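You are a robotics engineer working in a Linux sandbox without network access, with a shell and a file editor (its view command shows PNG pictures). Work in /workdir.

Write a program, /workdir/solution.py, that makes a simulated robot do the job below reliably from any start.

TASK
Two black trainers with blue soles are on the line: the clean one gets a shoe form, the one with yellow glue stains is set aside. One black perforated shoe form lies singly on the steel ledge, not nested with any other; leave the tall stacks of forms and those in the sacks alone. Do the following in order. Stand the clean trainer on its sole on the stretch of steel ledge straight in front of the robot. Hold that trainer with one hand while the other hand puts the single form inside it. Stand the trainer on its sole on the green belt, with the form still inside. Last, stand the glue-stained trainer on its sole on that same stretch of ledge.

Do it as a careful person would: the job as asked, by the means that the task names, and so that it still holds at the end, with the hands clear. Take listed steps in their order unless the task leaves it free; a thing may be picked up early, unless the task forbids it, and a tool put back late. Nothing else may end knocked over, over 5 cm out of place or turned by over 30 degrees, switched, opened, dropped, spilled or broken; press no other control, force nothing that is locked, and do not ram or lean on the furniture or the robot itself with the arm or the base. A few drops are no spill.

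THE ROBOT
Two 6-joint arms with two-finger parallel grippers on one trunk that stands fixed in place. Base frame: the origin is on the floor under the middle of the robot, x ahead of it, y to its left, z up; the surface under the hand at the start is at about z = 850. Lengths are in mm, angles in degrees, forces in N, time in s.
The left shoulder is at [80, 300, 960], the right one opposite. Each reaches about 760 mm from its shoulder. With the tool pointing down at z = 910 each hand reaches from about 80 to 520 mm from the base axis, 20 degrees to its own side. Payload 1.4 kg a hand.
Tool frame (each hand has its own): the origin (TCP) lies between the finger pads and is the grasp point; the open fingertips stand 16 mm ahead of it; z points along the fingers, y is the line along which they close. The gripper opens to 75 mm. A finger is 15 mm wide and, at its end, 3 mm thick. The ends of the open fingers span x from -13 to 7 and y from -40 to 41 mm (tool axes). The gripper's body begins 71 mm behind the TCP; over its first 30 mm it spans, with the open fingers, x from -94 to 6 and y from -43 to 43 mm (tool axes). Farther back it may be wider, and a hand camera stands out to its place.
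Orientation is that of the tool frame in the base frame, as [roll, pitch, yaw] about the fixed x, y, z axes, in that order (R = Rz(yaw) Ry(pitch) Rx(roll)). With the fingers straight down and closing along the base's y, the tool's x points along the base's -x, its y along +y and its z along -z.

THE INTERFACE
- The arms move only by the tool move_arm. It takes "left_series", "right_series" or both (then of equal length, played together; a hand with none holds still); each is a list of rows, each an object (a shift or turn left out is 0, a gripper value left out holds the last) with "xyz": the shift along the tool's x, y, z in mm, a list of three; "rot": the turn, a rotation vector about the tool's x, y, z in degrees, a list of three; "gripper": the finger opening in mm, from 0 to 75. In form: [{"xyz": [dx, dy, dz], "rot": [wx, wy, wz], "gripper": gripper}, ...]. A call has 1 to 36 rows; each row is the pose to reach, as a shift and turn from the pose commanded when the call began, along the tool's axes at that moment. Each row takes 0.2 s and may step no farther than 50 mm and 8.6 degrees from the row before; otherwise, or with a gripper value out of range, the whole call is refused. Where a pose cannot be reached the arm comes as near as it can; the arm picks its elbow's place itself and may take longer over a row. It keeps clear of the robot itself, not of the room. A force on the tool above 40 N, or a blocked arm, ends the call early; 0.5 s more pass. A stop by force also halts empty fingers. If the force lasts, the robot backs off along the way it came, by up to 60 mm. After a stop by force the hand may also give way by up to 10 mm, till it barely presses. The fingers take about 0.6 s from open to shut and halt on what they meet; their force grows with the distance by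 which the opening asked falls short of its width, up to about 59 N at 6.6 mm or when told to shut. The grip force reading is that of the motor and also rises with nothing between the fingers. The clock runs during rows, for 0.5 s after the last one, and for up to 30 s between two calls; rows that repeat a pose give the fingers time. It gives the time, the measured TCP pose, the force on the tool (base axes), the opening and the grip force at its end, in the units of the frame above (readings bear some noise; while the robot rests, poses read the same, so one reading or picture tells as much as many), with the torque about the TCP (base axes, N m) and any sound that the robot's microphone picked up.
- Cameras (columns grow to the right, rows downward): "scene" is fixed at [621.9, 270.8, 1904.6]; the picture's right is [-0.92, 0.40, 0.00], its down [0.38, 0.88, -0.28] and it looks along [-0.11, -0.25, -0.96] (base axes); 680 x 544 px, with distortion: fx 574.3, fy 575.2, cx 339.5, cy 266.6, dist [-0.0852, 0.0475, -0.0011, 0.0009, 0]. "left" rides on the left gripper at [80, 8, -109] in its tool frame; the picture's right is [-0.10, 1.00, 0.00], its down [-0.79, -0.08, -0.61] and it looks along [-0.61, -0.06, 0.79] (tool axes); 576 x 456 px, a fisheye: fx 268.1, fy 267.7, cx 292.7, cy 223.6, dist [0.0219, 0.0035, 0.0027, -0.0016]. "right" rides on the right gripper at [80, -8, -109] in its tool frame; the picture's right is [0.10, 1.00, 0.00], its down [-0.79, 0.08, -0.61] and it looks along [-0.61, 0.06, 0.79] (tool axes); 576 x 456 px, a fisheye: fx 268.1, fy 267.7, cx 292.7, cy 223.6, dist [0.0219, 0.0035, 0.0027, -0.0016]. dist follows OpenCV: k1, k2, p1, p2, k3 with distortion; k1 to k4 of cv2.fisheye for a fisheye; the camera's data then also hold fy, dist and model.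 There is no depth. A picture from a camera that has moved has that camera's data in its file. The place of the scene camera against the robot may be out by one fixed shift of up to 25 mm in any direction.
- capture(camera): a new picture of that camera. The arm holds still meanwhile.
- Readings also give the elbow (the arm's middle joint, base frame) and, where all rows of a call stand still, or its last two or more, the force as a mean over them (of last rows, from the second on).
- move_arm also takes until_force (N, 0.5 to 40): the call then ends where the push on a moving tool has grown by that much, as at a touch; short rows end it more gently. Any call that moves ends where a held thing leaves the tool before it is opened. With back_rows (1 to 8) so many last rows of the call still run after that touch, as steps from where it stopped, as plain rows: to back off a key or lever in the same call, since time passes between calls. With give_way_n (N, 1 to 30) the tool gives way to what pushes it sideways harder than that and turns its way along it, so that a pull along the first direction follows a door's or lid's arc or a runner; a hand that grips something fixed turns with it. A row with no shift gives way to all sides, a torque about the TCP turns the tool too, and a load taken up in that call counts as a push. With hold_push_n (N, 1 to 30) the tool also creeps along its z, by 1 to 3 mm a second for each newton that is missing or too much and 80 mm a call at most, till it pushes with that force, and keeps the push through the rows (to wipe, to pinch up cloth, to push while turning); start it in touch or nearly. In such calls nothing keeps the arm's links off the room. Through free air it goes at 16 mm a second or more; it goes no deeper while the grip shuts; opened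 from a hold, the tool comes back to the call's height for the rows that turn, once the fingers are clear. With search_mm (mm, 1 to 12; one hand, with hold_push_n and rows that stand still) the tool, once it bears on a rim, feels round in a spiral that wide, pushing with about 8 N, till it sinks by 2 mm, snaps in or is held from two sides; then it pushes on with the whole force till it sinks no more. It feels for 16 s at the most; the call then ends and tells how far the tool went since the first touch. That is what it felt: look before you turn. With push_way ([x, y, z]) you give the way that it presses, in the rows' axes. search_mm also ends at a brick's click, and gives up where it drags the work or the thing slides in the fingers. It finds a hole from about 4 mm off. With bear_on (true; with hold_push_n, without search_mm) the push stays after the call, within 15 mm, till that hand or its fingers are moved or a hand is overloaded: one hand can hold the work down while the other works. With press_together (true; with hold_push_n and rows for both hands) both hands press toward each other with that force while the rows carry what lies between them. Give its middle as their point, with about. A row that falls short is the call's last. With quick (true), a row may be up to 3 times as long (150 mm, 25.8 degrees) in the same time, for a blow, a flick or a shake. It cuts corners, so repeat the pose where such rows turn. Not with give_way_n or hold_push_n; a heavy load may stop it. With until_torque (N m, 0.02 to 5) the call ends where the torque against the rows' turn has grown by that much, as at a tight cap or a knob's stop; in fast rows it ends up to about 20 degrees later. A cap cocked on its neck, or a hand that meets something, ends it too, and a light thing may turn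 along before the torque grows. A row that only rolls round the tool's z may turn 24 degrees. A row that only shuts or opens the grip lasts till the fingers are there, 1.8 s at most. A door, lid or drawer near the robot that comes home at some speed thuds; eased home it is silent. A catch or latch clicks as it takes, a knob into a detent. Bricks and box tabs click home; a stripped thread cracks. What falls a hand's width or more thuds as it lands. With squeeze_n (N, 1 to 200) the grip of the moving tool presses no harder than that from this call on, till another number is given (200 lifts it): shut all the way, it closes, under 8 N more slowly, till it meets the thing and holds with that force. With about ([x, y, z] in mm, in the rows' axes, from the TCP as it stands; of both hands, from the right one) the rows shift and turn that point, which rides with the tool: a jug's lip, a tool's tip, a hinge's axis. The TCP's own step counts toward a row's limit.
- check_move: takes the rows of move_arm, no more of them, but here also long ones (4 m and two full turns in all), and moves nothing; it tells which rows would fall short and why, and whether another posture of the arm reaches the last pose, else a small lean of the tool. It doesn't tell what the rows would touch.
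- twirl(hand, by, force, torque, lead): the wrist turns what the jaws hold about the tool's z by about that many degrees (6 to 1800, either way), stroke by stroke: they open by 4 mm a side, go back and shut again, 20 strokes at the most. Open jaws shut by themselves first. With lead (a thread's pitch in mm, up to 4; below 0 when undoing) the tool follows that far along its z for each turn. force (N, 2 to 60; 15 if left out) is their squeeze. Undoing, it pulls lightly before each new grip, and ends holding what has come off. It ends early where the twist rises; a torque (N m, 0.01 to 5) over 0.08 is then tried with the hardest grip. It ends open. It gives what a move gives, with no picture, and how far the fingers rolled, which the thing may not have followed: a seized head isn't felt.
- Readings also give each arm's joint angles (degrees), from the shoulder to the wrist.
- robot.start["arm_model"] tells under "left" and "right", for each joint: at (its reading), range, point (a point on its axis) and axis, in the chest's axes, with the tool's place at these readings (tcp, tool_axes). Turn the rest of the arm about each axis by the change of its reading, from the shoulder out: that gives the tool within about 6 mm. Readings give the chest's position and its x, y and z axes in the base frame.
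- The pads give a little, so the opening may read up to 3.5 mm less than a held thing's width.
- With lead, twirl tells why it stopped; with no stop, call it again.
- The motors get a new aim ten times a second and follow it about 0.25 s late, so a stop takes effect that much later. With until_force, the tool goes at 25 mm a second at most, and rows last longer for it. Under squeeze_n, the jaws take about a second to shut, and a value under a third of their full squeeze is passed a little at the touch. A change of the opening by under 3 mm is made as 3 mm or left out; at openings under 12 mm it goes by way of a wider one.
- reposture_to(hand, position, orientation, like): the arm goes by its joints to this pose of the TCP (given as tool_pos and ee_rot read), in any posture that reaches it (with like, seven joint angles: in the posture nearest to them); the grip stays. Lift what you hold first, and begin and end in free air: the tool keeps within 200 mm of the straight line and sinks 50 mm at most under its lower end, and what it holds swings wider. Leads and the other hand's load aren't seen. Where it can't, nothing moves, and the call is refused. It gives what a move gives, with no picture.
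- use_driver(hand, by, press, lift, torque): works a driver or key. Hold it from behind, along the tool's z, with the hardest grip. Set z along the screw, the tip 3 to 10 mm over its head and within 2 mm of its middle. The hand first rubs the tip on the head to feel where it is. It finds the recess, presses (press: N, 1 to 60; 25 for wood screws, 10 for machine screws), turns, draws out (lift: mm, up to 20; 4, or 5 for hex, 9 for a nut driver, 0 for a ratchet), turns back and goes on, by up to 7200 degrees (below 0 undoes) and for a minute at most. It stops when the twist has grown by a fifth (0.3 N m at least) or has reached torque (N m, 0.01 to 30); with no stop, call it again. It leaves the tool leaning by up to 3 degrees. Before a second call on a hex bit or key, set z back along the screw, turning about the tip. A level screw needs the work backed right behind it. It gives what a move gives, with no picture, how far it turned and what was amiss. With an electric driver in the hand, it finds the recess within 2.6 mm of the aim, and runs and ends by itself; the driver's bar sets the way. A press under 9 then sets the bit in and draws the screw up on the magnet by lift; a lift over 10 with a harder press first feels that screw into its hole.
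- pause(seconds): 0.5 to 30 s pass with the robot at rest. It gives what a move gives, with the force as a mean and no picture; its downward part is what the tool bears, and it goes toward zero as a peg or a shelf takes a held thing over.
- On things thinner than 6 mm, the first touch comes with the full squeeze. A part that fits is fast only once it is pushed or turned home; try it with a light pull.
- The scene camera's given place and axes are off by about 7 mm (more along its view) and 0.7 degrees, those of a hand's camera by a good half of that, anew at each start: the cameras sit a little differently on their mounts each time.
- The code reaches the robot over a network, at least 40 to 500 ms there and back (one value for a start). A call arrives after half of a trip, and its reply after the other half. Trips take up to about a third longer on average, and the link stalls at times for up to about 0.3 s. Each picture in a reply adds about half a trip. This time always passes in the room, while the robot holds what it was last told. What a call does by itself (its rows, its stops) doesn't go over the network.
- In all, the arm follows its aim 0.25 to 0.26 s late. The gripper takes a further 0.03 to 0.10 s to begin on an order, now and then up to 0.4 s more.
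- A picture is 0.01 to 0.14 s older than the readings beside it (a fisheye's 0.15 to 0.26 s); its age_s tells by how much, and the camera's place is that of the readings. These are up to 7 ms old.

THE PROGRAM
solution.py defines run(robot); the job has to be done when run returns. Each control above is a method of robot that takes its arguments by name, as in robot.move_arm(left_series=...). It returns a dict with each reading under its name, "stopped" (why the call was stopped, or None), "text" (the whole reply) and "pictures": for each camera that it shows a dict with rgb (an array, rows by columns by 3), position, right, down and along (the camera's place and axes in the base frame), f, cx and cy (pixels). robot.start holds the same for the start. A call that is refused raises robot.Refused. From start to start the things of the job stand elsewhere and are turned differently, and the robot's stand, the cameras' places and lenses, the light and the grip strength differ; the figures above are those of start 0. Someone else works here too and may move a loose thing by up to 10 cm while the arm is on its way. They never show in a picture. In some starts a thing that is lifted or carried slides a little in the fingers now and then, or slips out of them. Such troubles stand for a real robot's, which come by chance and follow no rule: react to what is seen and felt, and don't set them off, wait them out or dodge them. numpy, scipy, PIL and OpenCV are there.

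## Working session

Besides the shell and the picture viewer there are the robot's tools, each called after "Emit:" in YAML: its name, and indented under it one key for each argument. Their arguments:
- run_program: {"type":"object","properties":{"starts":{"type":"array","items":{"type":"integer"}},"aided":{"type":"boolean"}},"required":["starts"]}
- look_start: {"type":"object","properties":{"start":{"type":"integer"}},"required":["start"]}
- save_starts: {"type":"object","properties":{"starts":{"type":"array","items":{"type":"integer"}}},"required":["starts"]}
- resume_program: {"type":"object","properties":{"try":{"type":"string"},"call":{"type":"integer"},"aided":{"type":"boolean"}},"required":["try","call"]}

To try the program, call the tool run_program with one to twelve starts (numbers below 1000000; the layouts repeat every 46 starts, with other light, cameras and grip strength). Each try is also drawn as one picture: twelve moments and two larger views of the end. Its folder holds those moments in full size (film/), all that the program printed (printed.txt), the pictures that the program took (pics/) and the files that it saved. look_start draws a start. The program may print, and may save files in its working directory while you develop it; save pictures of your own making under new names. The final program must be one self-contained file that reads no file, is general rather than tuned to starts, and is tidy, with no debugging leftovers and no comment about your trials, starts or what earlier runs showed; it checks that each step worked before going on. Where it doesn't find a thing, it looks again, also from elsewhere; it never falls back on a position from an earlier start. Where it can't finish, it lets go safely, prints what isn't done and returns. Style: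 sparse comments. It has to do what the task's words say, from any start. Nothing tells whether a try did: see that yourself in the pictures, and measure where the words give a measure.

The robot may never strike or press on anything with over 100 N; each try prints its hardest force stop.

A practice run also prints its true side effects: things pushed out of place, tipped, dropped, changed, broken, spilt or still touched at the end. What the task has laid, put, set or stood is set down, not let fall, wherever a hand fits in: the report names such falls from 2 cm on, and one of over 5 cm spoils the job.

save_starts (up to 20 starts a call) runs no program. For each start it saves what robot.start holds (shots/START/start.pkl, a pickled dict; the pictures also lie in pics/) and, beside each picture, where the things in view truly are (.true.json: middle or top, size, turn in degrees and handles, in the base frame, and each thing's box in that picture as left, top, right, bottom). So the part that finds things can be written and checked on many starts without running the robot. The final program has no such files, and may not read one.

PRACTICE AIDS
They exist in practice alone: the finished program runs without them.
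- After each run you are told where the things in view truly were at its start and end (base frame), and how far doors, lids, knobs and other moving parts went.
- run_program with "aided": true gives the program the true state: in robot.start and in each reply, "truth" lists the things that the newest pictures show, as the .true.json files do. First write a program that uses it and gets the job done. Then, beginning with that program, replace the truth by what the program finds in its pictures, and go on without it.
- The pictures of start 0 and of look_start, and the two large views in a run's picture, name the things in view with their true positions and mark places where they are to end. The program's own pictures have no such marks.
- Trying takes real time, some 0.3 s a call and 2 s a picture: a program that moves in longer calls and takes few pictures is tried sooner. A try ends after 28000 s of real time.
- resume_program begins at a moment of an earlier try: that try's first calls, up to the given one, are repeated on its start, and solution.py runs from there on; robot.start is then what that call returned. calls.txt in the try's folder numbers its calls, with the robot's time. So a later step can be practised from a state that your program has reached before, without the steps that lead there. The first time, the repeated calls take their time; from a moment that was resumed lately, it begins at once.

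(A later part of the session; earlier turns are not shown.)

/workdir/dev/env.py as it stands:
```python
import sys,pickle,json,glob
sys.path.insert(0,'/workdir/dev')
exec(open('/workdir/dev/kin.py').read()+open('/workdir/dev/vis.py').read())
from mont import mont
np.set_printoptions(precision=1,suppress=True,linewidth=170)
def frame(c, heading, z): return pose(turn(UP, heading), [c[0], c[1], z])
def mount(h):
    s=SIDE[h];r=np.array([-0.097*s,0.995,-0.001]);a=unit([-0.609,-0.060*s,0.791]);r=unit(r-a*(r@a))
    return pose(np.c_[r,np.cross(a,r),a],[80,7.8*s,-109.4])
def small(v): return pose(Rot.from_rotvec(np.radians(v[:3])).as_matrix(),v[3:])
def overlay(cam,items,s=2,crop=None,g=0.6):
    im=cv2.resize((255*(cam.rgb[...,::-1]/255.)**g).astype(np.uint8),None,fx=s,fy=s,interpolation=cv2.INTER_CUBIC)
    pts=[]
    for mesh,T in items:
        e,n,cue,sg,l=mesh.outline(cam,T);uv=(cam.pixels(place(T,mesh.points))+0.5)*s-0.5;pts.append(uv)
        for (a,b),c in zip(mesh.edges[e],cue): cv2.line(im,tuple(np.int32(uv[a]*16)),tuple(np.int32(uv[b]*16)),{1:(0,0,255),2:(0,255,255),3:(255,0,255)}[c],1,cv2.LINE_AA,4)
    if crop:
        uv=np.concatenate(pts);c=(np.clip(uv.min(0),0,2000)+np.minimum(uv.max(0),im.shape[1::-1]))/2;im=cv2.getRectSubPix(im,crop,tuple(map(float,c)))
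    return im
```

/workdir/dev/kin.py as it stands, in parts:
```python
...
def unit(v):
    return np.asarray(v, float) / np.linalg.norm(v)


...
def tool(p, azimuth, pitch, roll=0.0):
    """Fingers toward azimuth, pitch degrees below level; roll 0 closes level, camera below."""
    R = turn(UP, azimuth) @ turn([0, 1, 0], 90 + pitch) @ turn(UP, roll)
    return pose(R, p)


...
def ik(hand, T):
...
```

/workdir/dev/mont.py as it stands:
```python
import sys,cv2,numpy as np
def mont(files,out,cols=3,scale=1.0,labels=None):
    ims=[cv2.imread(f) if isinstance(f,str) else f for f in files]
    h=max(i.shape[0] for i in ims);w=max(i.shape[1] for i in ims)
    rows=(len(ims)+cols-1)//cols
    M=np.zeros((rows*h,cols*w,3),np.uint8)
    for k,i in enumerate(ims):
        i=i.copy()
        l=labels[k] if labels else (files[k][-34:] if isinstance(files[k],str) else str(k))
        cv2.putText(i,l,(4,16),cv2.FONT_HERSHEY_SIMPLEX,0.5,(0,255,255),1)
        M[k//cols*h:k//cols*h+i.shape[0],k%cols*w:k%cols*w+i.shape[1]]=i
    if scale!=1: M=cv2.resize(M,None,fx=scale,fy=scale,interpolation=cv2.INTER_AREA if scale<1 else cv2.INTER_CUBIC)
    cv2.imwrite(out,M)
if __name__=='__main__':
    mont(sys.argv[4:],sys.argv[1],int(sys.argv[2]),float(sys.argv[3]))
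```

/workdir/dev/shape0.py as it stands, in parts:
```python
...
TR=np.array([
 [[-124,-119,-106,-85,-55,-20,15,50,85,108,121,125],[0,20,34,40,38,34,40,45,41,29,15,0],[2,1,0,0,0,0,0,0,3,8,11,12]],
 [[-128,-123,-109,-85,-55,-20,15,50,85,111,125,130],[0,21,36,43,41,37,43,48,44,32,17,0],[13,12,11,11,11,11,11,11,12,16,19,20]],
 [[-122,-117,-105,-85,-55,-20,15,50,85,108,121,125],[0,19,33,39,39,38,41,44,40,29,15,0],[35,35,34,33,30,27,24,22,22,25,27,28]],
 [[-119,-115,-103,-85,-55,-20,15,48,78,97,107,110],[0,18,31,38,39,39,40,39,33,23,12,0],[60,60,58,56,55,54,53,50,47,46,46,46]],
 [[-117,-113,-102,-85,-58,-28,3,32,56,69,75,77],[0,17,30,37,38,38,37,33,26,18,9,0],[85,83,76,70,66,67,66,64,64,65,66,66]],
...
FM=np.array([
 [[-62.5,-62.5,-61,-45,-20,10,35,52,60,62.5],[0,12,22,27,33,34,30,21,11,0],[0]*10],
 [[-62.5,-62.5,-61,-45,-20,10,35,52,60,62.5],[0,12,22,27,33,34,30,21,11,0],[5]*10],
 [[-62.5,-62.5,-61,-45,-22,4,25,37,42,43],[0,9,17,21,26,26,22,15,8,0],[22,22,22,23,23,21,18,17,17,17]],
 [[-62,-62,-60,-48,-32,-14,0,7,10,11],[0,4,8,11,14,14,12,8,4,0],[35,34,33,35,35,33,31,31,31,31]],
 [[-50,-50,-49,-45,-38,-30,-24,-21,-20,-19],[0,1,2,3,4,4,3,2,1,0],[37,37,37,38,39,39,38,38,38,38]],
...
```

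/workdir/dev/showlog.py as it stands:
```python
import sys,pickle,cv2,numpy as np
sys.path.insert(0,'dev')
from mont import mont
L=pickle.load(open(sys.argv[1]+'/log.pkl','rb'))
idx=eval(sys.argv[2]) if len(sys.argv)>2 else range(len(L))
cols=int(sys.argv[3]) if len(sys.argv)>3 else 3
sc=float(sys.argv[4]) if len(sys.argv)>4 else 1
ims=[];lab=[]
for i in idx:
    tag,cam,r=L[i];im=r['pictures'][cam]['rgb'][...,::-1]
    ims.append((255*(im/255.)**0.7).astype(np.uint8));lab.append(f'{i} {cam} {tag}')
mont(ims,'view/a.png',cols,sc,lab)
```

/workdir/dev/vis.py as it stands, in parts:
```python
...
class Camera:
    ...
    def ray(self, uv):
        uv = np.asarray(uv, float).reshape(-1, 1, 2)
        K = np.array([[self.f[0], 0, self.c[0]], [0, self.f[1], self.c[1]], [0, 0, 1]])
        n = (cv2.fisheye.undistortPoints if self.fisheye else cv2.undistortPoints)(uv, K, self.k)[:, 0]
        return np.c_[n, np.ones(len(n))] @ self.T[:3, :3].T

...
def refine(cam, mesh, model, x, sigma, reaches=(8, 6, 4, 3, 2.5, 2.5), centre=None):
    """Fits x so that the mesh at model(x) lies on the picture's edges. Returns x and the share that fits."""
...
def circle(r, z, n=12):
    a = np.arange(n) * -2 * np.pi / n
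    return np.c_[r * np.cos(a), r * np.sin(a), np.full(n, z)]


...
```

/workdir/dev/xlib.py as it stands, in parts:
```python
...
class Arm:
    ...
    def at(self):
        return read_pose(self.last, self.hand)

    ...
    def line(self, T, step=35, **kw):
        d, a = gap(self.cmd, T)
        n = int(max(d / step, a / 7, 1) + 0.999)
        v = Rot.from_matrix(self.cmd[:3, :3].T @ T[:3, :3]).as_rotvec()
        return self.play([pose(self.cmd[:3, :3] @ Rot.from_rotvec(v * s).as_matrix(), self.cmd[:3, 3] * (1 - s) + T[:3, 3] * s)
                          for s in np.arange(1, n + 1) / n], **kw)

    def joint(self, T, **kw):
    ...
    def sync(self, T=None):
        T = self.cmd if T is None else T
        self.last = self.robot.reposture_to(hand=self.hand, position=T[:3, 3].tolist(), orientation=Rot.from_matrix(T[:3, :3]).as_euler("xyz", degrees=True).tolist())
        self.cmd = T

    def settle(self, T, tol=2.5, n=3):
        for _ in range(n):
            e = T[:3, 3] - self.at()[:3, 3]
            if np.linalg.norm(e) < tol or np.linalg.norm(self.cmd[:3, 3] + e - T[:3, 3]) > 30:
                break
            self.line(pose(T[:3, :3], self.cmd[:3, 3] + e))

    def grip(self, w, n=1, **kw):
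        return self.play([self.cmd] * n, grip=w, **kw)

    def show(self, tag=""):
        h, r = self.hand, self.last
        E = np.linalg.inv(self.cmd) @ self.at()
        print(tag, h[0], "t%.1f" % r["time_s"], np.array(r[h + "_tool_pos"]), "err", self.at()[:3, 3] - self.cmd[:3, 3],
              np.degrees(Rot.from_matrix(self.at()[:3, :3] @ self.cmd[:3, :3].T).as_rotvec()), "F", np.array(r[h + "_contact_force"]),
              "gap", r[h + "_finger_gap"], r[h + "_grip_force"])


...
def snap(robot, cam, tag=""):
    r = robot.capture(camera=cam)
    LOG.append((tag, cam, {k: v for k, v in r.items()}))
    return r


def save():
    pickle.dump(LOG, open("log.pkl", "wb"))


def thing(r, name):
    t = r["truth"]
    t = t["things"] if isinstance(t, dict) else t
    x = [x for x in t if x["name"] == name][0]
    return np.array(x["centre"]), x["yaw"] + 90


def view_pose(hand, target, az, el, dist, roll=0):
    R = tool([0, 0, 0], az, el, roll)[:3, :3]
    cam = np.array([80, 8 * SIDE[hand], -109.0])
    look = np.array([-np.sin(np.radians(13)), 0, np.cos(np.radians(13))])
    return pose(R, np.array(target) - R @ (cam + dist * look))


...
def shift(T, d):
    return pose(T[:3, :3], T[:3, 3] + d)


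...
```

View /workdir/view/a.png

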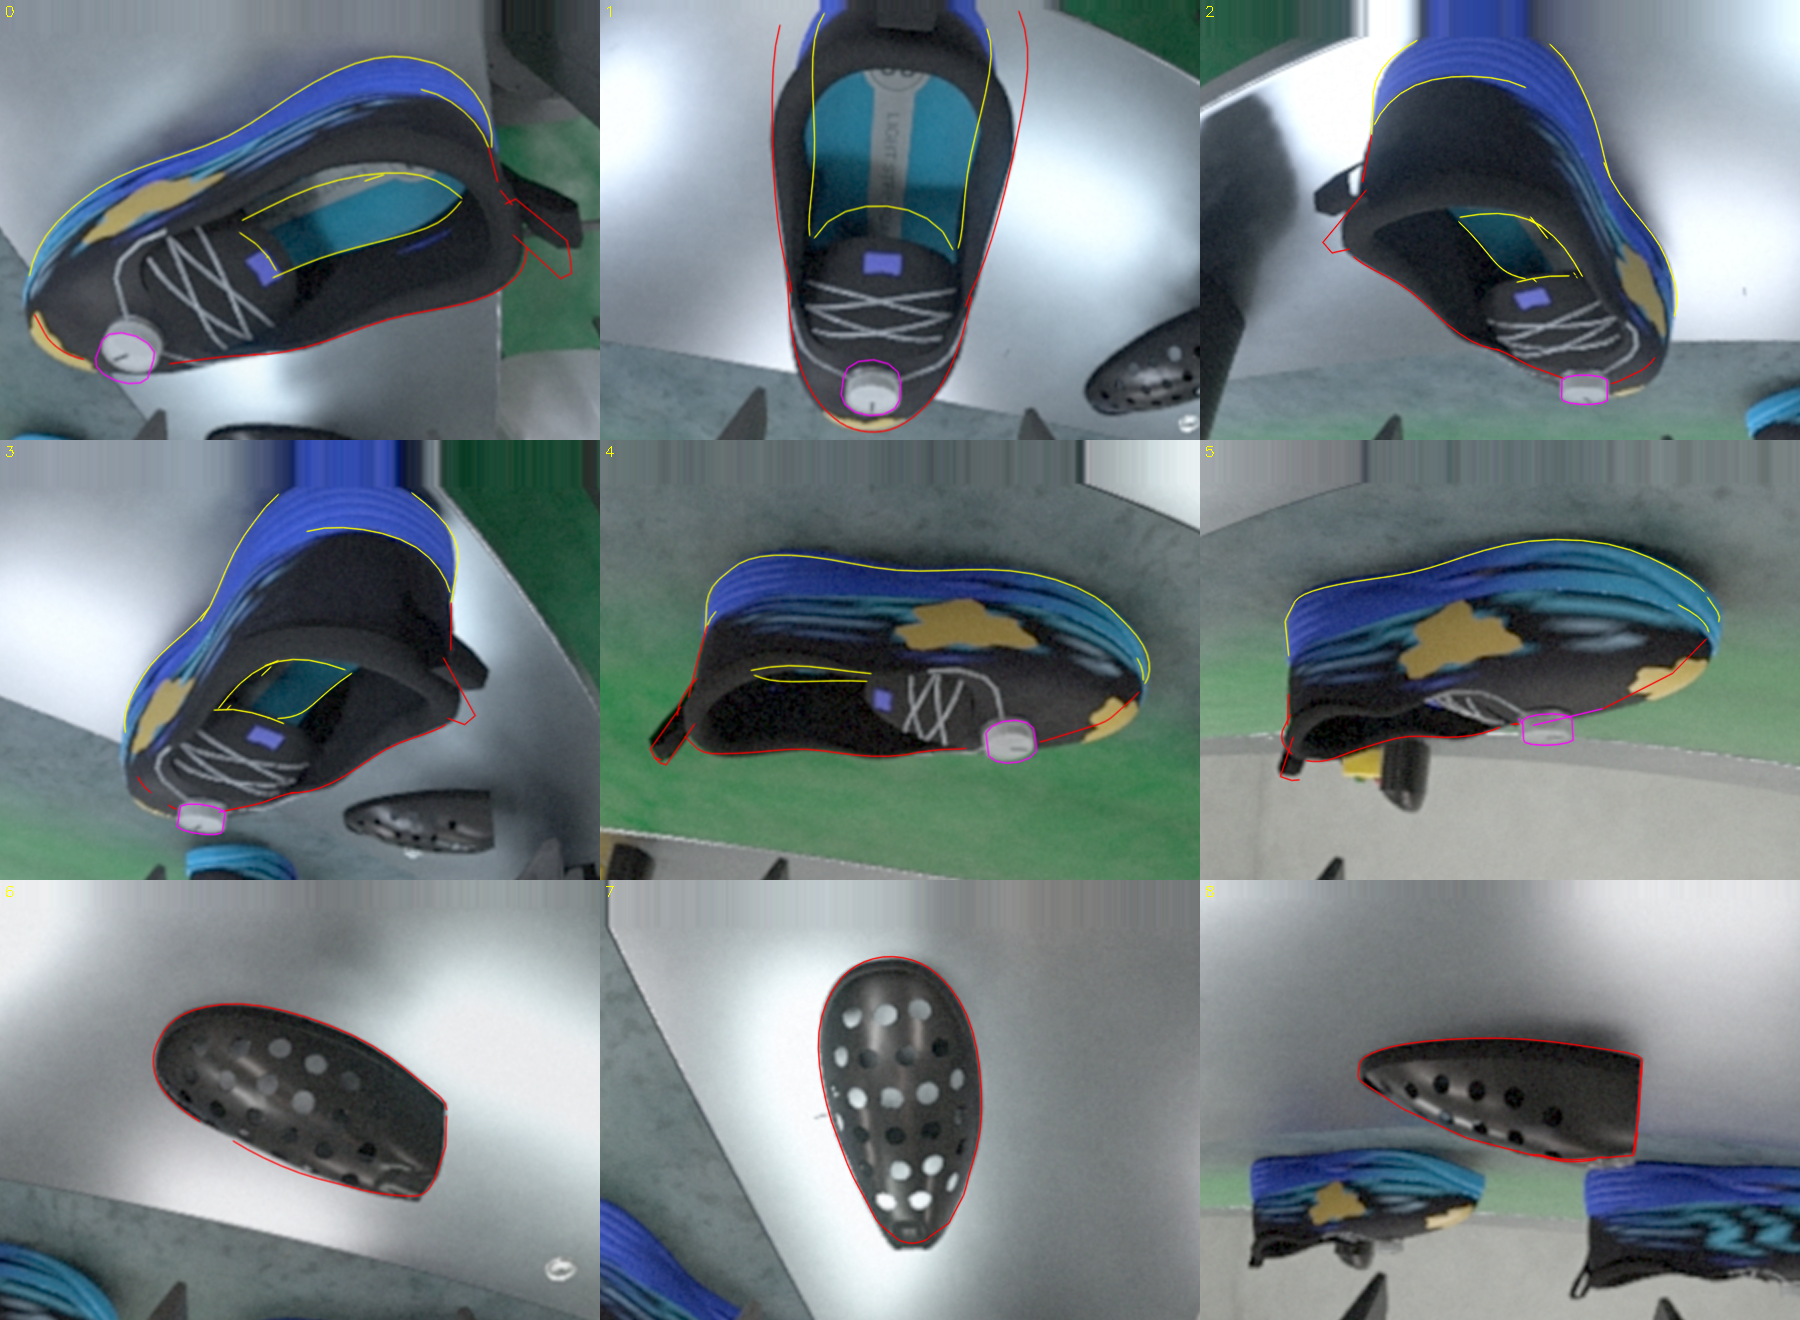

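```bash
cd /workdir
python3 - <<'E'
exec(open('dev/env.py').read())
for p in (70,80,90):
  for y in (36,-36):
    G=tool([-55,y,60],0,p)
    print(p,y,[ (ik('right',S@G)[0],round(ik('right',S@G)[1])) for S in (frame([429,-110],11,850),frame([420,-50],-55,850))])
for p in (50,60,70,80):
    G=tool([-50,0,22],0,p);print(p,ik('left',frame([472,100],-26,850)@G)[:2], ik('left',frame([420,-50],-55,850)@frame([-45,0],0,28)@G)[:2])
for p in (45,60,75):
    G=tool([100,0,30],180,p);print(p,ik('right',frame([420,-50],-55,850)@G)[:2])
E
```

```text
70 36 [(array([ 35.9,  16.1, 101.9,  43.7,  -8.3,  23.6]), 145), (array([ 43.4,  54.3,  40. ,  88.7, -19.8,  98.9]), 14)]
70 -36 [(array([ 24.8,  10.8, 108.7,  41.1,  -4.7,  13. ]), 167), (array([ 44.8,  32.6,  77.4,  73.6, -19.7, 100.4]), 78)]
80 36 [(array([34.1, 24.3, 90.1, 56.5, -3.9, 22.8]), 110), (array([ 39.8,  51.6,  45.1,  84.2, -10. ,  94.8]), 19)]
80 -36 [(array([23.6, 19.3, 97. , 53.9, -2.2, 12.5]), 130), (array([ 40.6,  30.8,  80.1,  70.1, -10. ,  95.7]), 84)]
90 36 [(array([32.5, 33.4, 77.2, 69.4, -0. , 21.5]), 77), (array([36.2, 50.3, 48.5, 81.2, -0. , 91.2]), 23)]
90 -36 [(array([22.7, 28.6, 84.6, 66.8, -0. , 11.7]), 96), (array([36.4, 30.3, 82.1, 67.7, -0. , 91.4]), 89)]
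50 (array([-25.9,  11.6, 124.4,   4. ,  -0.1,   0.1]), np.float64(222.18371258399583)) (array([-38.8,   9.4, 119.6,  12.2, -10.3,  12.5]), np.float64(204.73823019527686))
60 (array([-25.9,  17.3, 112.4,  20.3,  -0.1,   0.1]), np.float64(179.58802733363336)) (array([-40. ,  15.6, 107.6,  27.7,  -7.4,  13. ]), np.float64(163.51608606477834))
70 (array([-25.9,  24.6,  99.4,  36. ,  -0. ,   0.1]), np.float64(137.58375764592478)) (array([-41.2,  23.2,  94.7,  42.7,  -4.7,  13. ]), np.float64(123.29705276822904))
80 (array([-25.9,  33.3,  85.2,  51.5,  -0. ,   0.1]), np.float64(97.08108139621453)) (array([-42.1,  32.2,  80.4,  57.6,  -2.2,  12.7]), np.float64(84.78979702239462))
45 (array([  11.7,   61.7,   39.3,  100.6,   40.5, -121.4]), np.float64(12.719493748950015))
60 (array([  16.4,   50.5,   55.3,   84.6,   28.3, -111.2]), np.float64(33.56957387983334))
75 (array([  21.8,   44.1,   65.1,   74.3,   14.6, -103.7]), np.float64(50.876093529708896))
```

```bash
cd /workdir; cat >> dev/xlib.py <<'E'


def state(robot, cam="scene", tag=""):
    r = snap(robot, cam, tag)
    out, forms = [], 0
    for x in r["truth"]:
        n = x["name"]
        if n == "shoe form":
            forms += 1
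            if abs(x["centre"][1]) > 230 or forms > 1:
                continue
        if "tongue" in n:
            out.append(f"tongue {x['now']}")
        elif "size" in x and "centre" in x:
            out.append(f"{n[:6]} {x['centre']} h{x['yaw'] + 90} t{x['tilt']} z{x['foot_top_z']}")
    print("  T", tag, " | ".join(out).replace(".0", ""))
    return r
E
cat > dev/x3.py <<'E'


def run(robot):
    R, L = Arm(robot, "right"), Arm(robot, "left")
    R.sync(); L.sync()
    S = frame([429, -110], 11, 850)
    G = tool([-55, -36, 62], 0, 80)
    R.joint(shift(S @ G, [0, 0, 70]), grip=36)
    R.line(S @ G, step=15); R.settle(S @ G); R.show("in")
    R.grip(0); R.show("shut"); state(robot)
    R.line(shift(S @ G, [0, 0, 80]), step=20)
    S = frame([420, -50], -55, 850)
    R.joint(shift(S @ G, [0, 0, 80])); R.show("over"); state(robot)
    R.line(shift(S @ G, [0, 0, -5]), step=12); R.show("down")
    R.line(R.at()); R.grip(30); R.line(shift(R.cmd, [0, 0, 80]), step=20); R.grip(75)
    g, h = thing(state(robot), "glue-stained trainer")
    S = frame(g, h, 850)
    for el, az in ((60, 10), (45, 0), (30, 10), (30, 40), (45, 40), (60, 45), (60, 80), (45, 75), (35, 90)):
        T = view_pose("right", g + [0, 0, 5], az, el, 260)
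        q, m, l = ik("right", T)
        if m < 3 or l < 3 or q[0] < -2:
            print("skip", az, el); continue
        R.joint(T); snap(robot, "right", f"{az} {el}")
    G = tool([102, 0, 32], 180, 70)
    R.joint(shift(S @ G, [0, 0, 110]))
    snap(robot, "right", "over toe")
    R.line(S @ G, step=15); R.settle(S @ G); R.show("toe"); state(robot, "right", "toe")
    R.grip(0, squeeze_n=25); R.grip(0); R.show("toe shut"); state(robot, "right", "toe shut"); state(robot)
    F = frame([472, 100], -26, 850)
    for el, az in ((75, -60), (55, -70), (40, -60), (35, -30), (55, -26)):
        L.joint(view_pose("left", [472, 100, 865], az, el, 200)); snap(robot, "left", f"f {az} {el}")
    G = tool([-48, 0, 24], 0, 65)
    L.joint(shift(F @ G, [0, 0, 50])); snap(robot, "left", "f over")
    L.line(F @ G, step=12); L.settle(F @ G); L.show("form"); state(robot, "left", "f in")
    L.grip(0, squeeze_n=20); L.grip(0); L.show("form shut"); state(robot, "left", "f shut")
    L.line(shift(F @ G, [0, 0, 110]), step=20); L.show("lift"); state(robot, "left", "f lift"); state(robot)
    save()
E
cat dev/kin.py dev/xlib.py dev/x3.py > solution.py; tail -1 runs/007_start19/calls.txt
```

```text
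47 42.8 s move_arm
```

Emit:
resume_program:
  try: "007_start19"
  call: 47
  aided: true

```text
start 19: the program ran to its end; ended at 99 s after 63 calls; force stops 0; side effects: shoe is still touched; picture: runs/008_start19/film.png
truly, at the start (base frame, mm): trainer middle [694.0, 129.0, 903.0], turned 154.0 degrees; steel ledge top [430.0, 0.0, 850.0], turned -90.0 degrees; shoe form middle [472.0, 100.0, 869.0], turned -116.0 degrees; green belt top [840.0, 150.0, 848.0], turned -90.0 degrees; glue-stained trainer middle [704.0, -124.0, 903.0], turned -84.0 degrees; shoe form middle [427.0, -395.0, 869.0], turned -100.0 degrees; shoe form middle [427.0, -395.0, 877.0], turned -100.0 degrees; shoe form middle [427.0, -395.0, 884.0], turned -100.0 degrees; shoe form middle [427.0, -395.0, 892.0], turned -100.0 degrees; shoe form middle [427.0, -395.0, 899.0], turned -100.0 degrees; shoe form middle [427.0, -395.0, 906.0], turned -100.0 degrees; shoe form middle [427.0, -395.0, 914.0], turned -100.0 degrees; shoe form middle [427.0, -395.0, 921.0], turned -100.0 degrees; shoe form middle [436.0, 346.0, 884.0], turned -78.0 degrees; shoe form middle [436.0, 346.0, 892.0], turned -78.0 degrees; shoe form middle [436.0, 346.0, 877.0], turned -78.0 degrees
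truly, at the end (base frame, mm): trainer middle [694.0, 129.0, 903.0], turned 154.0 degrees; steel ledge top [430.0, 0.0, 850.0], turned -90.0 degrees; shoe form middle [505.0, 84.0, 869.0], turned -115.0 degrees; green belt top [840.0, 150.0, 848.0], turned -90.0 degrees; glue-stained trainer middle [423.0, -36.0, 905.0], turned -152.0 degrees; lacing dial middle [446.0, -80.0, 931.0], turned to 0.0 degrees (shut 0.0, open 180.0); shoe tongue middle [425.0, -39.0, 918.0], turned to -18.7 degrees (shut -62.0, open 60.0); shoe form middle [435.0, 346.0, 973.0], turned -77.0 degrees; shoe form middle [435.0, 346.0, 981.0], turned -77.0 degrees; shoe form middle [436.0, 346.0, 966.0], turned -77.0 degrees; shoe form middle [435.0, 346.0, 988.0], turned -77.0 degrees; shoe form middle [436.0, 346.0, 958.0], turned -77.0 degrees; shoe form middle [435.0, 346.0, 995.0], turned -77.0 degrees; shoe form middle [436.0, 346.0, 951.0], turned -78.0 degrees; shoe form middle [435.0, 346.0, 1003.0], turned -77.0 degrees; shoe form middle [436.0, 346.0, 944.0], turned -78.0 degrees
truly, parts that move: shoe tongue turns from -62 (shut) to 60 (open) degrees: -21.4 at the start, -21.4 to -18.7 on the way, -18.7 at the end; lacing dial turns from 0 (shut) to 180 (open) degrees: 0 at the start, 0 to 0 on the way, 0 at the end; lacing dial turns from 0 (shut) to 180 (open) degrees: 0 at the start, 0 to 0 on the way, 0 at the end; shoe tongue turns from -62 (shut) to 60 (open) degrees: -18.7 at the start, -18.7 to -18.7 on the way, -18.7 at the end; lacing dial turns from 0 (shut) to 180 (open) degrees: 0 at the start, 0 to 0 on the way, 0 at the end; shoe tongue turns from -62 (shut) to 60 (open) degrees: -19.7 at the start, -19.7 to -19.7 on the way, -19.7 at the end; lacing dial turns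 from 0 (shut) to 180 (open) degrees: 0 at the start, 0 to 0 on the way, 0 at the end
f reach, approached as far as the arm can: row 4 (row 4: joint 4 at its end (1 is at the shoulder); short by 7.0 mm and 0.0 degrees)']
  T  traine [694, 129, 903] h244 t0 z[848, 959] | shoe f [472, 100, 869] h-26 t0 z[850, 889] | glue-s [418, -59, 905] h-57 t0 z[850, 961] | tongue -19.1
TEXT ['right hand out of reach, approached as far as the arm can: row 5 (row 5: joint 4 at its end (1 is at the shoulder); short by 9.0 mm and 7.0 degrees)']
toe r t77.5 [ 456.4 -132.3  912.9] err [-17.2  12.2  30.9] [ 15.3   2.3 -16.1] F [ 2.9 -5.2 10.8] gap 74.9 0.9
  T toe traine [694, 129, 903] h244 t0 z[848, 959] | shoe f [472, 100, 869] h-26 t0 z[850, 889] | glue-s [418, -60, 906] h-57 t1 z[849, 962] | tongue -19.1
TEXT ['stopped in row 1 (right hand): the held thing left the tool; the commanded pose is now the measured one']
STOP stopped in row 1 (right hand): the held thing left the tool; the commanded pose is now the measured one
toe shut r t80.5 [ 461.5 -141.5  913.2] err [ 0.1 -1.2  0.9] [0.1 0.  0. ] F [-5.1 -2.7 -0.2] gap 30.2 1.0
  T toe shut traine [694, 129, 903] h244 t0 z[848, 959] | shoe f [472, 100, 869] h-26 t0 z[850, 889] | glue-s [424, -37, 906] h-64 t1 z[849, 962] | tongue -18.8
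  T  traine [694, 129, 903] h244 t0 z[848, 959] | shoe f [472, 100, 869] h-26 t0 z[850, 889] | glue-s [424, -37, 906] h-64 t1 z[849, 962] | tongue -18.8
form l t92.4 [429.8 120.4 874.4] err [ 1.  -1.8  5. ] [-0.3 -0.3  0.2] F [-0.3 -0.4  1.8] gap 74.9 0.0
  T f in traine [694, 129, 903] h244 t0 z[848, 959] | shoe f [472, 100, 869] h-26 t0 z[850, 889] | glue-s [423, -36, 906] h-62 t1 z[849, 962] | tongue -18.7
TEXT ['stopped in row 1 (left hand): the held thing left the tool; the commanded pose is now the measured one']
STOP stopped in row 1 (left hand): the held thing left the tool; the commanded pose is now the measured one
form shut l t96.9 [431.6 119.3 873.7] err [0. 0. 0.] [0. 0. 0.] F [ 0.3  0.  -1.7] gap 19.5 0.0
  T f shut traine [694, 129, 903] h244 t0 z[848, 959] | shoe f [504, 86, 869] h-24 t0 z[850, 889] | glue-s [423, -36, 906] h-62 t1 z[849, 962] | tongue -18.7
lift l t98.8 [430.8 120.2 977.8] err [ 1.9 -0.8 -6.2] [0.1 0.4 0.2] F [-2.9  0.5 -1.9] gap 0.0 23.9
  T f lift traine [694, 129, 903] h244 t0 z[848, 959] | shoe f [505, 84, 869] h-25 t0 z[850, 889] | glue-s [423, -36, 906] h-62 t0 z[849, 962] | tongue -18.7
  T  traine [694, 129, 903] h244 t0 z[848, 959] | shoe f [505, 84, 869] h-25 t0 z[850, 889] | glue-s [423, -36, 906] h-62 t0 z[849, 962] | tongue -18.7
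```

```bash
cd /workdir; head -c 1500 runs/008_start19/printed.txt | cut -c1-220; python3 -c "
import pickle
print([(i,l[0],l[1][0]) for i,l in enumerate(pickle.load(open('runs/008_start19/log.pkl','rb')))])"; python3 dev/showlog.py runs/008_start19 "[-12,-11,-8,-7,-6,-5,-4,-3,-1]" 3 0.9
```

```text
in r t47.9 [ 382.1 -155.4  912. ] err [-0.1  0.8  5.2] [ 0.  -0.7 -0. ] F [-0.1  0.9  1.7] gap 35.6 0.1
shut r t49.0 [ 381.8 -156.   911.1] err [-0.4  0.2  4.3] [-0.3 -0.7  0. ] F [-0.7  0.5  1.2] gap 4.9 56.6
  T  traine [694, 129, 903] h244 t0 z[848, 959] | shoe f [472, 100, 869] h-26 t0 z[850, 889] | glue-s [431, -114, 909] h9 t6 z[849, 969] | tongue -19.2
over r t53.2 [356.  -27.3 986.6] err [-3.  -1.7 -5.4] [0.5 0.8 0.3] F [ 0.7 -0.3 -2. ] gap 4.9 57.3
  T  traine [694, 129, 903] h244 t0 z[848, 959] | shoe f [472, 100, 869] h-26 t0 z[850, 889] | glue-s [418, -59, 980] h-57 t2 z[922, 1038] | tongue -19.1
down r t55.5 [355.3 -26.2 911.7] err [-3.7 -0.6  4.7] [-0.1  1.3  0.2] F [4.8 4.8 6.1] gap 4.9 56.7
TEXT ['right hand out of reach, approached as far as the arm can: row 4 (row 4: joint 4 at its end (1 is at the shoulder); short by 7.0 mm and 0.0 degrees)']
  T  traine [694, 129, 903] h244 t0 z[848, 959] | shoe f [472, 100, 869] h-26 t0 z[850, 889] | glue-s [418, -59, 905] h-57 t0 z[850, 961] | tongue -19.1
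TEXT ['right hand out of reach, approached as far as the arm can: row 5 (row 5: joint 4 at its end (1 is at the shoulder); short by 9.0 mm and 7.0 degrees)']
toe r t77.5 [ 456.4 -132.3  912.9] err [-17.2  12.2  30.9] [ 15.3   2.3 -16.1] F [ 2.9 -5.2 10.8] gap 74.9 0.9
  T toe traine [694, 129, 903] h244 t0 z[848, 959] | shoe f [472, 100, 869] h-26 t0 z[850, 889] | glue-s [418, -60, 906] h-57 t1 z[849, 962] | tongue -19.1
TEXT ['stopped in row 1 (right hand): the held t
[(0, '', 's'), (1, '', 's'), (2, '', 's'), (3, '10 60', 'r'), (4, '0 45', 'r'), (5, '10 30', 'r'), (6, '40 30', 'r'), (7, '40 45', 'r'), (8, '45 60', 'r'), (9, '80 60', 'r'), (10, '75 45', 'r'), (11, '90 35', 'r'), (12, 'over toe', 'r'), (13, 'toe', 'r'), (14, 'toe shut', 'r'), (15, '', 's'), (16, 'f -60 75', 'l'), (17, 'f -70 55', 'l'), (18, 'f -60 40', 'l'), (19, 'f -30 35', 'l'), (20, 'f -26 55', 'l'), (21, 'f over', 'l'), (22, 'f in', 'l'), (23, 'f shut', 'l'), (24, 'f lift', 'l'), (25, '', 's')]
```

View /workdir/view/a.png

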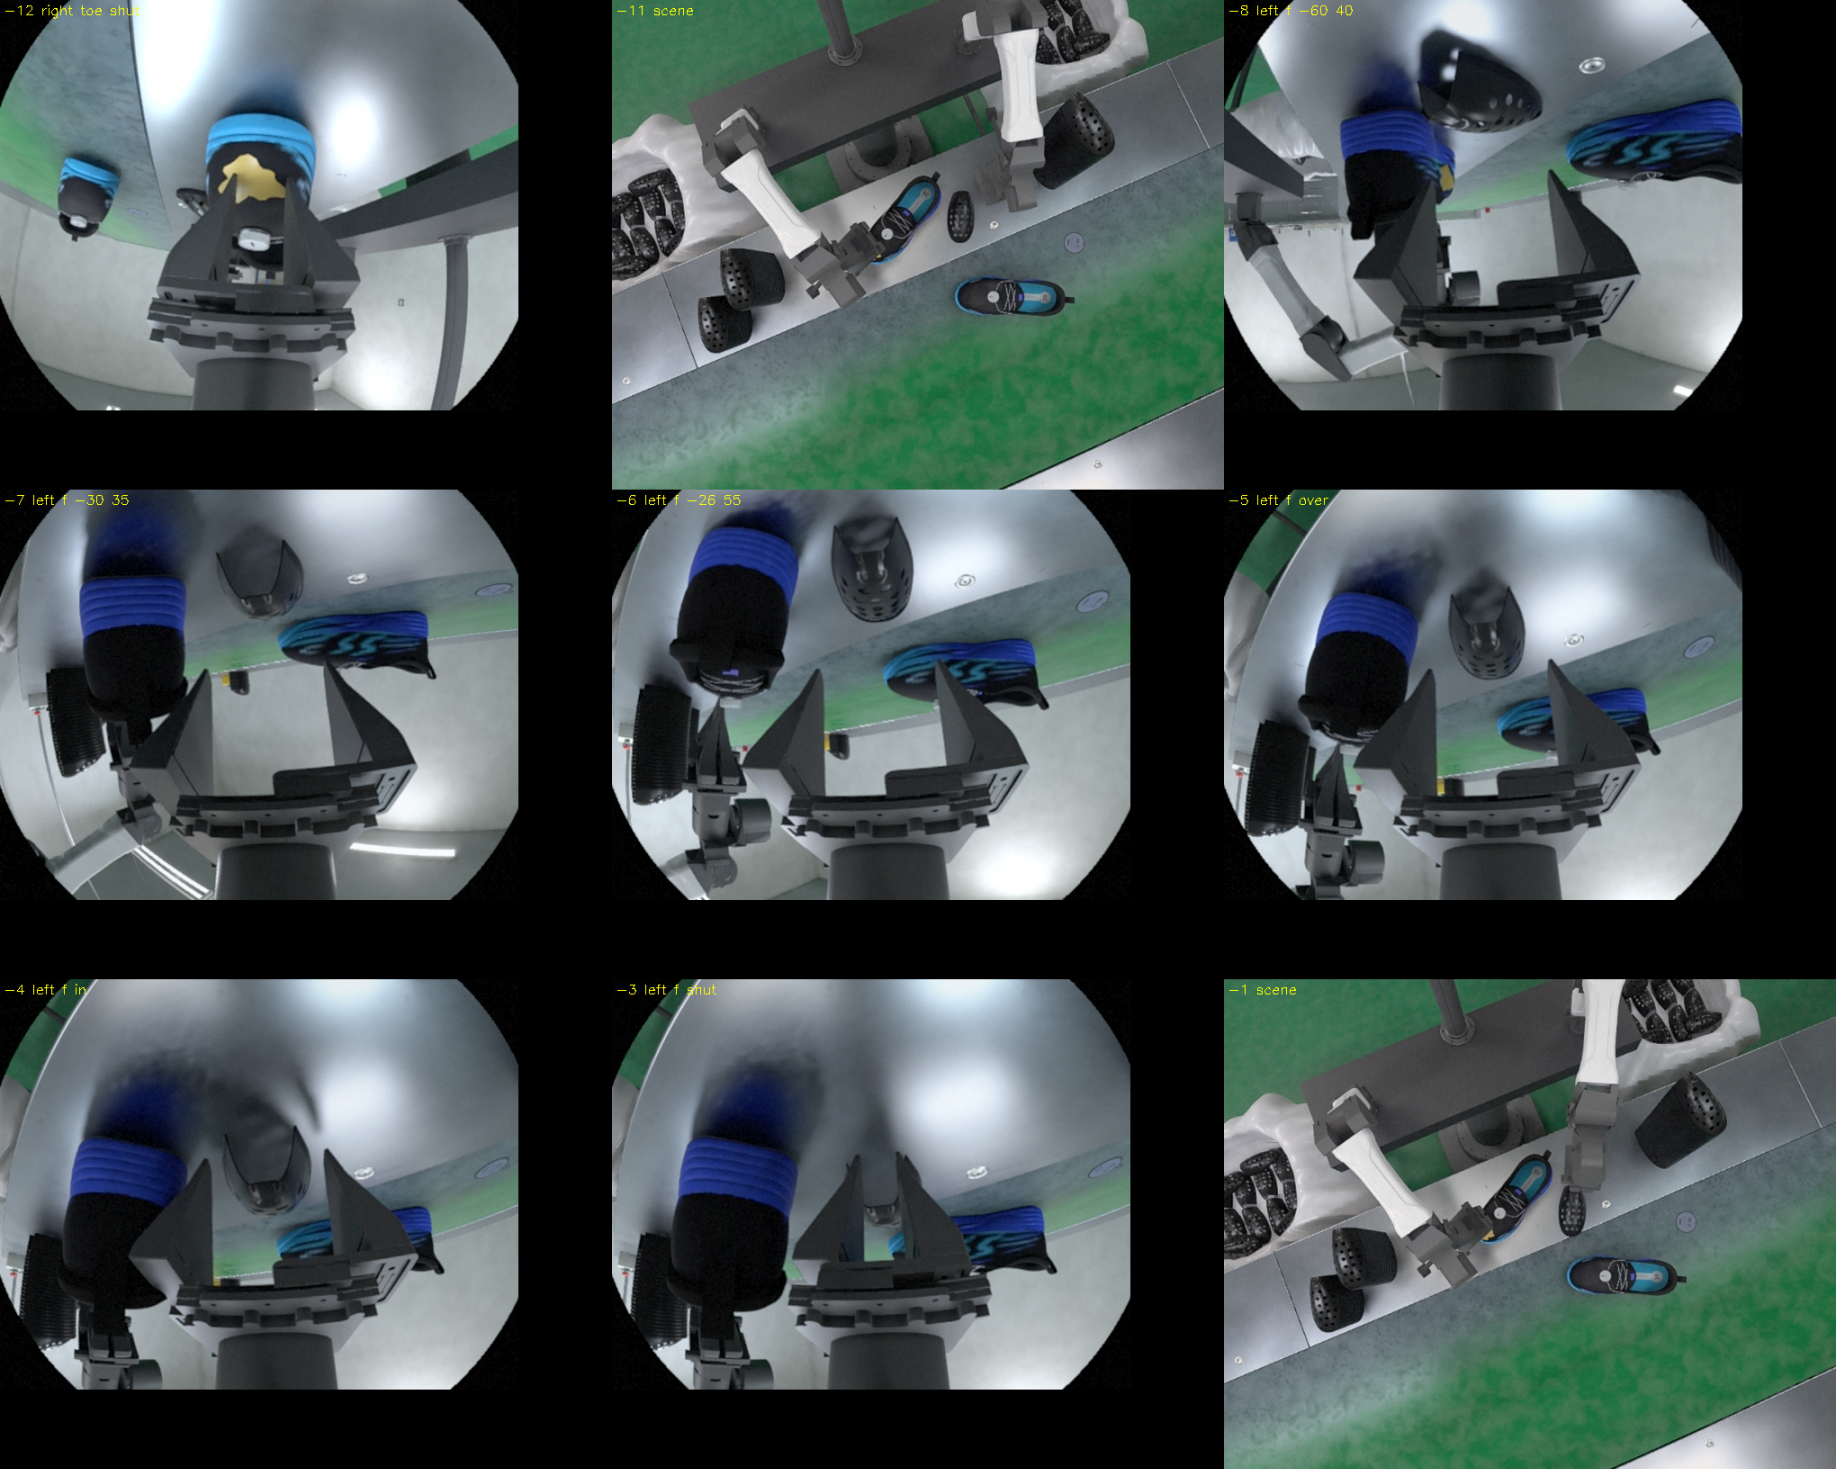

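```bash
cd /workdir
python3 - <<'E'
exec(open('dev/env.py').read())
L=pickle.load(open('runs/008_start19/log.pkl','rb'))
ims=[]
for i in (19,23):
    c=L[i][2]['pictures']['left'];im=(255*(c['rgb'][170:,90:490,::-1]/255.)**0.5).astype(np.uint8)
    im=cv2.resize(im,None,fx=2.5,fy=2.5,interpolation=cv2.INTER_CUBIC)
    for x in range(100,490,20):
        for y in range(180,456,20): cv2.circle(im,(int((x-90+.5)*2.5),int((y-170+.5)*2.5)),1,(0,0,255) if x%100 and y%100 else (0,255,255),-1)
    ims.append(im)
mont(ims,'view/a.png',2,1)
E
```

```text
(no output)
```

View /workdir/view/a.png

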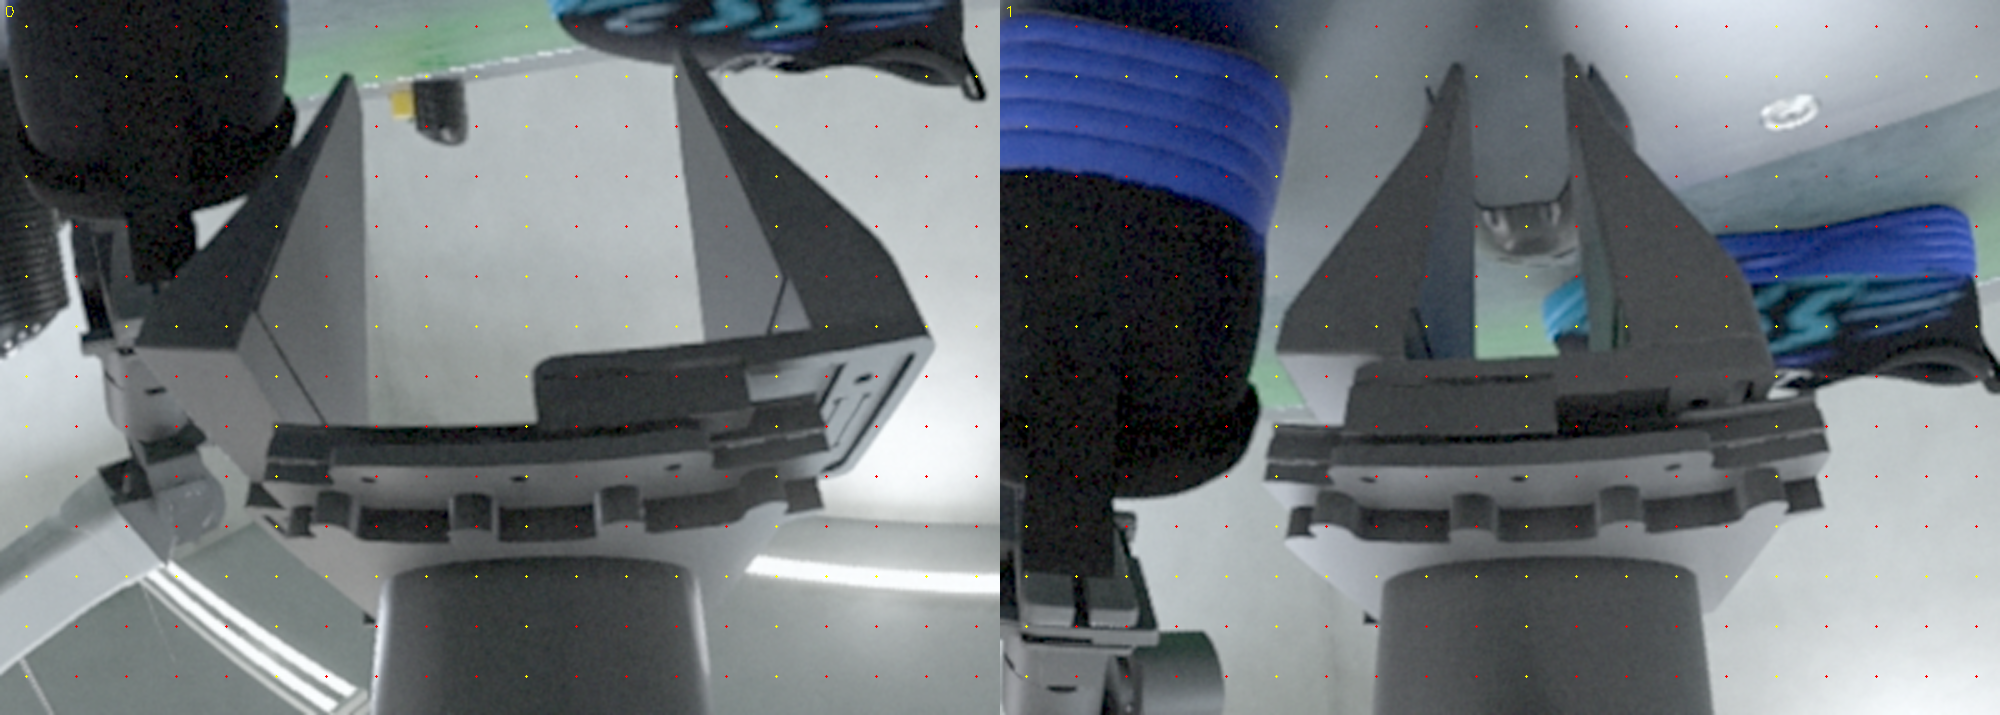

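```bash
cd /workdir; python3 - <<'E'
exec(open('dev/env.py').read())
L=pickle.load(open('runs/008_start19/log.pkl','rb'))
cam=Camera(L[19][2]['pictures']['left']);cam.T=mount('left')
px=lambda p:np.array(p)/2.5+[89.5,169.5]
def tri(obs):
    A=np.zeros((3,3));b=np.zeros(3)
    for p,dy in obs:
        d=unit(cam.ray(px(p))[0]);N=np.eye(3)-np.outer(d,d);A+=N;b+=N@(cam.T[:3,3]-[0,dy,0])
    return np.linalg.solve(A,b)
g1,g2=-37.45,-9.75
print('tip',tri([((347,73),g1),((457,62),g2)]),tri([((680,47),-g1),((568,53),-g2)]),tri([((352,73),g1),((462,62),g2),((676,47),-g1),((564,53),-g2)]))
print('outer base',tri([((137,347),g1),((277,350),g2)]))
print('inner base',tri([((235,349),g1),((378,353),g2)]))
print('concave',tri([((297,140),g1),((420,135),g2)]))
print('outer r',tri([((880,238),-g1),((735,258),-g2)]),tri([((934,340),-g1),((775,365),-g2)]))
for p in ((360,120),(365,300),(366,420),(300,200),(235,349),(290,420),(680,120),(704,335),(750,200),(810,325)):
    d=cam.ray(px(p))[0];y=g1 if p[0]<500 else -g1;print(p,cam.T[:3,3]+d*(y-cam.T[1,3])/d[1])
E
```

```text
tip [-2.9 -3.  28.6] [-4.3  4.4 30.6] [ 2.9  1.2 18.7]
outer base [ -4.7 -28.1 -51.4]
inner base [-14.7 -14.4 -44.7]
concave [-3.2 -9.3  2. ]
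outer r [ -5.5  28.1 -36.7] [ -6.2  29.4 -58.6]
(360, 120) [-11.5 -37.5  20.1]
(365, 300) [-39.1 -37.5 -13.4]
(366, 420) [-52.9 -37.5 -37.7]
(300, 200) [  3.3 -37.5 -24.1]
(235, 349) [  8.2 -37.5 -60.1]
(290, 420) [-14.3 -37.5 -58.9]
(680, 120) [-10.2  37.5   8.4]
(704, 335) [-37.8  37.5 -30.1]
(750, 200) [ 10.1  37.5 -39.2]
(810, 325) [ 14.5  37.5 -65.8]
```

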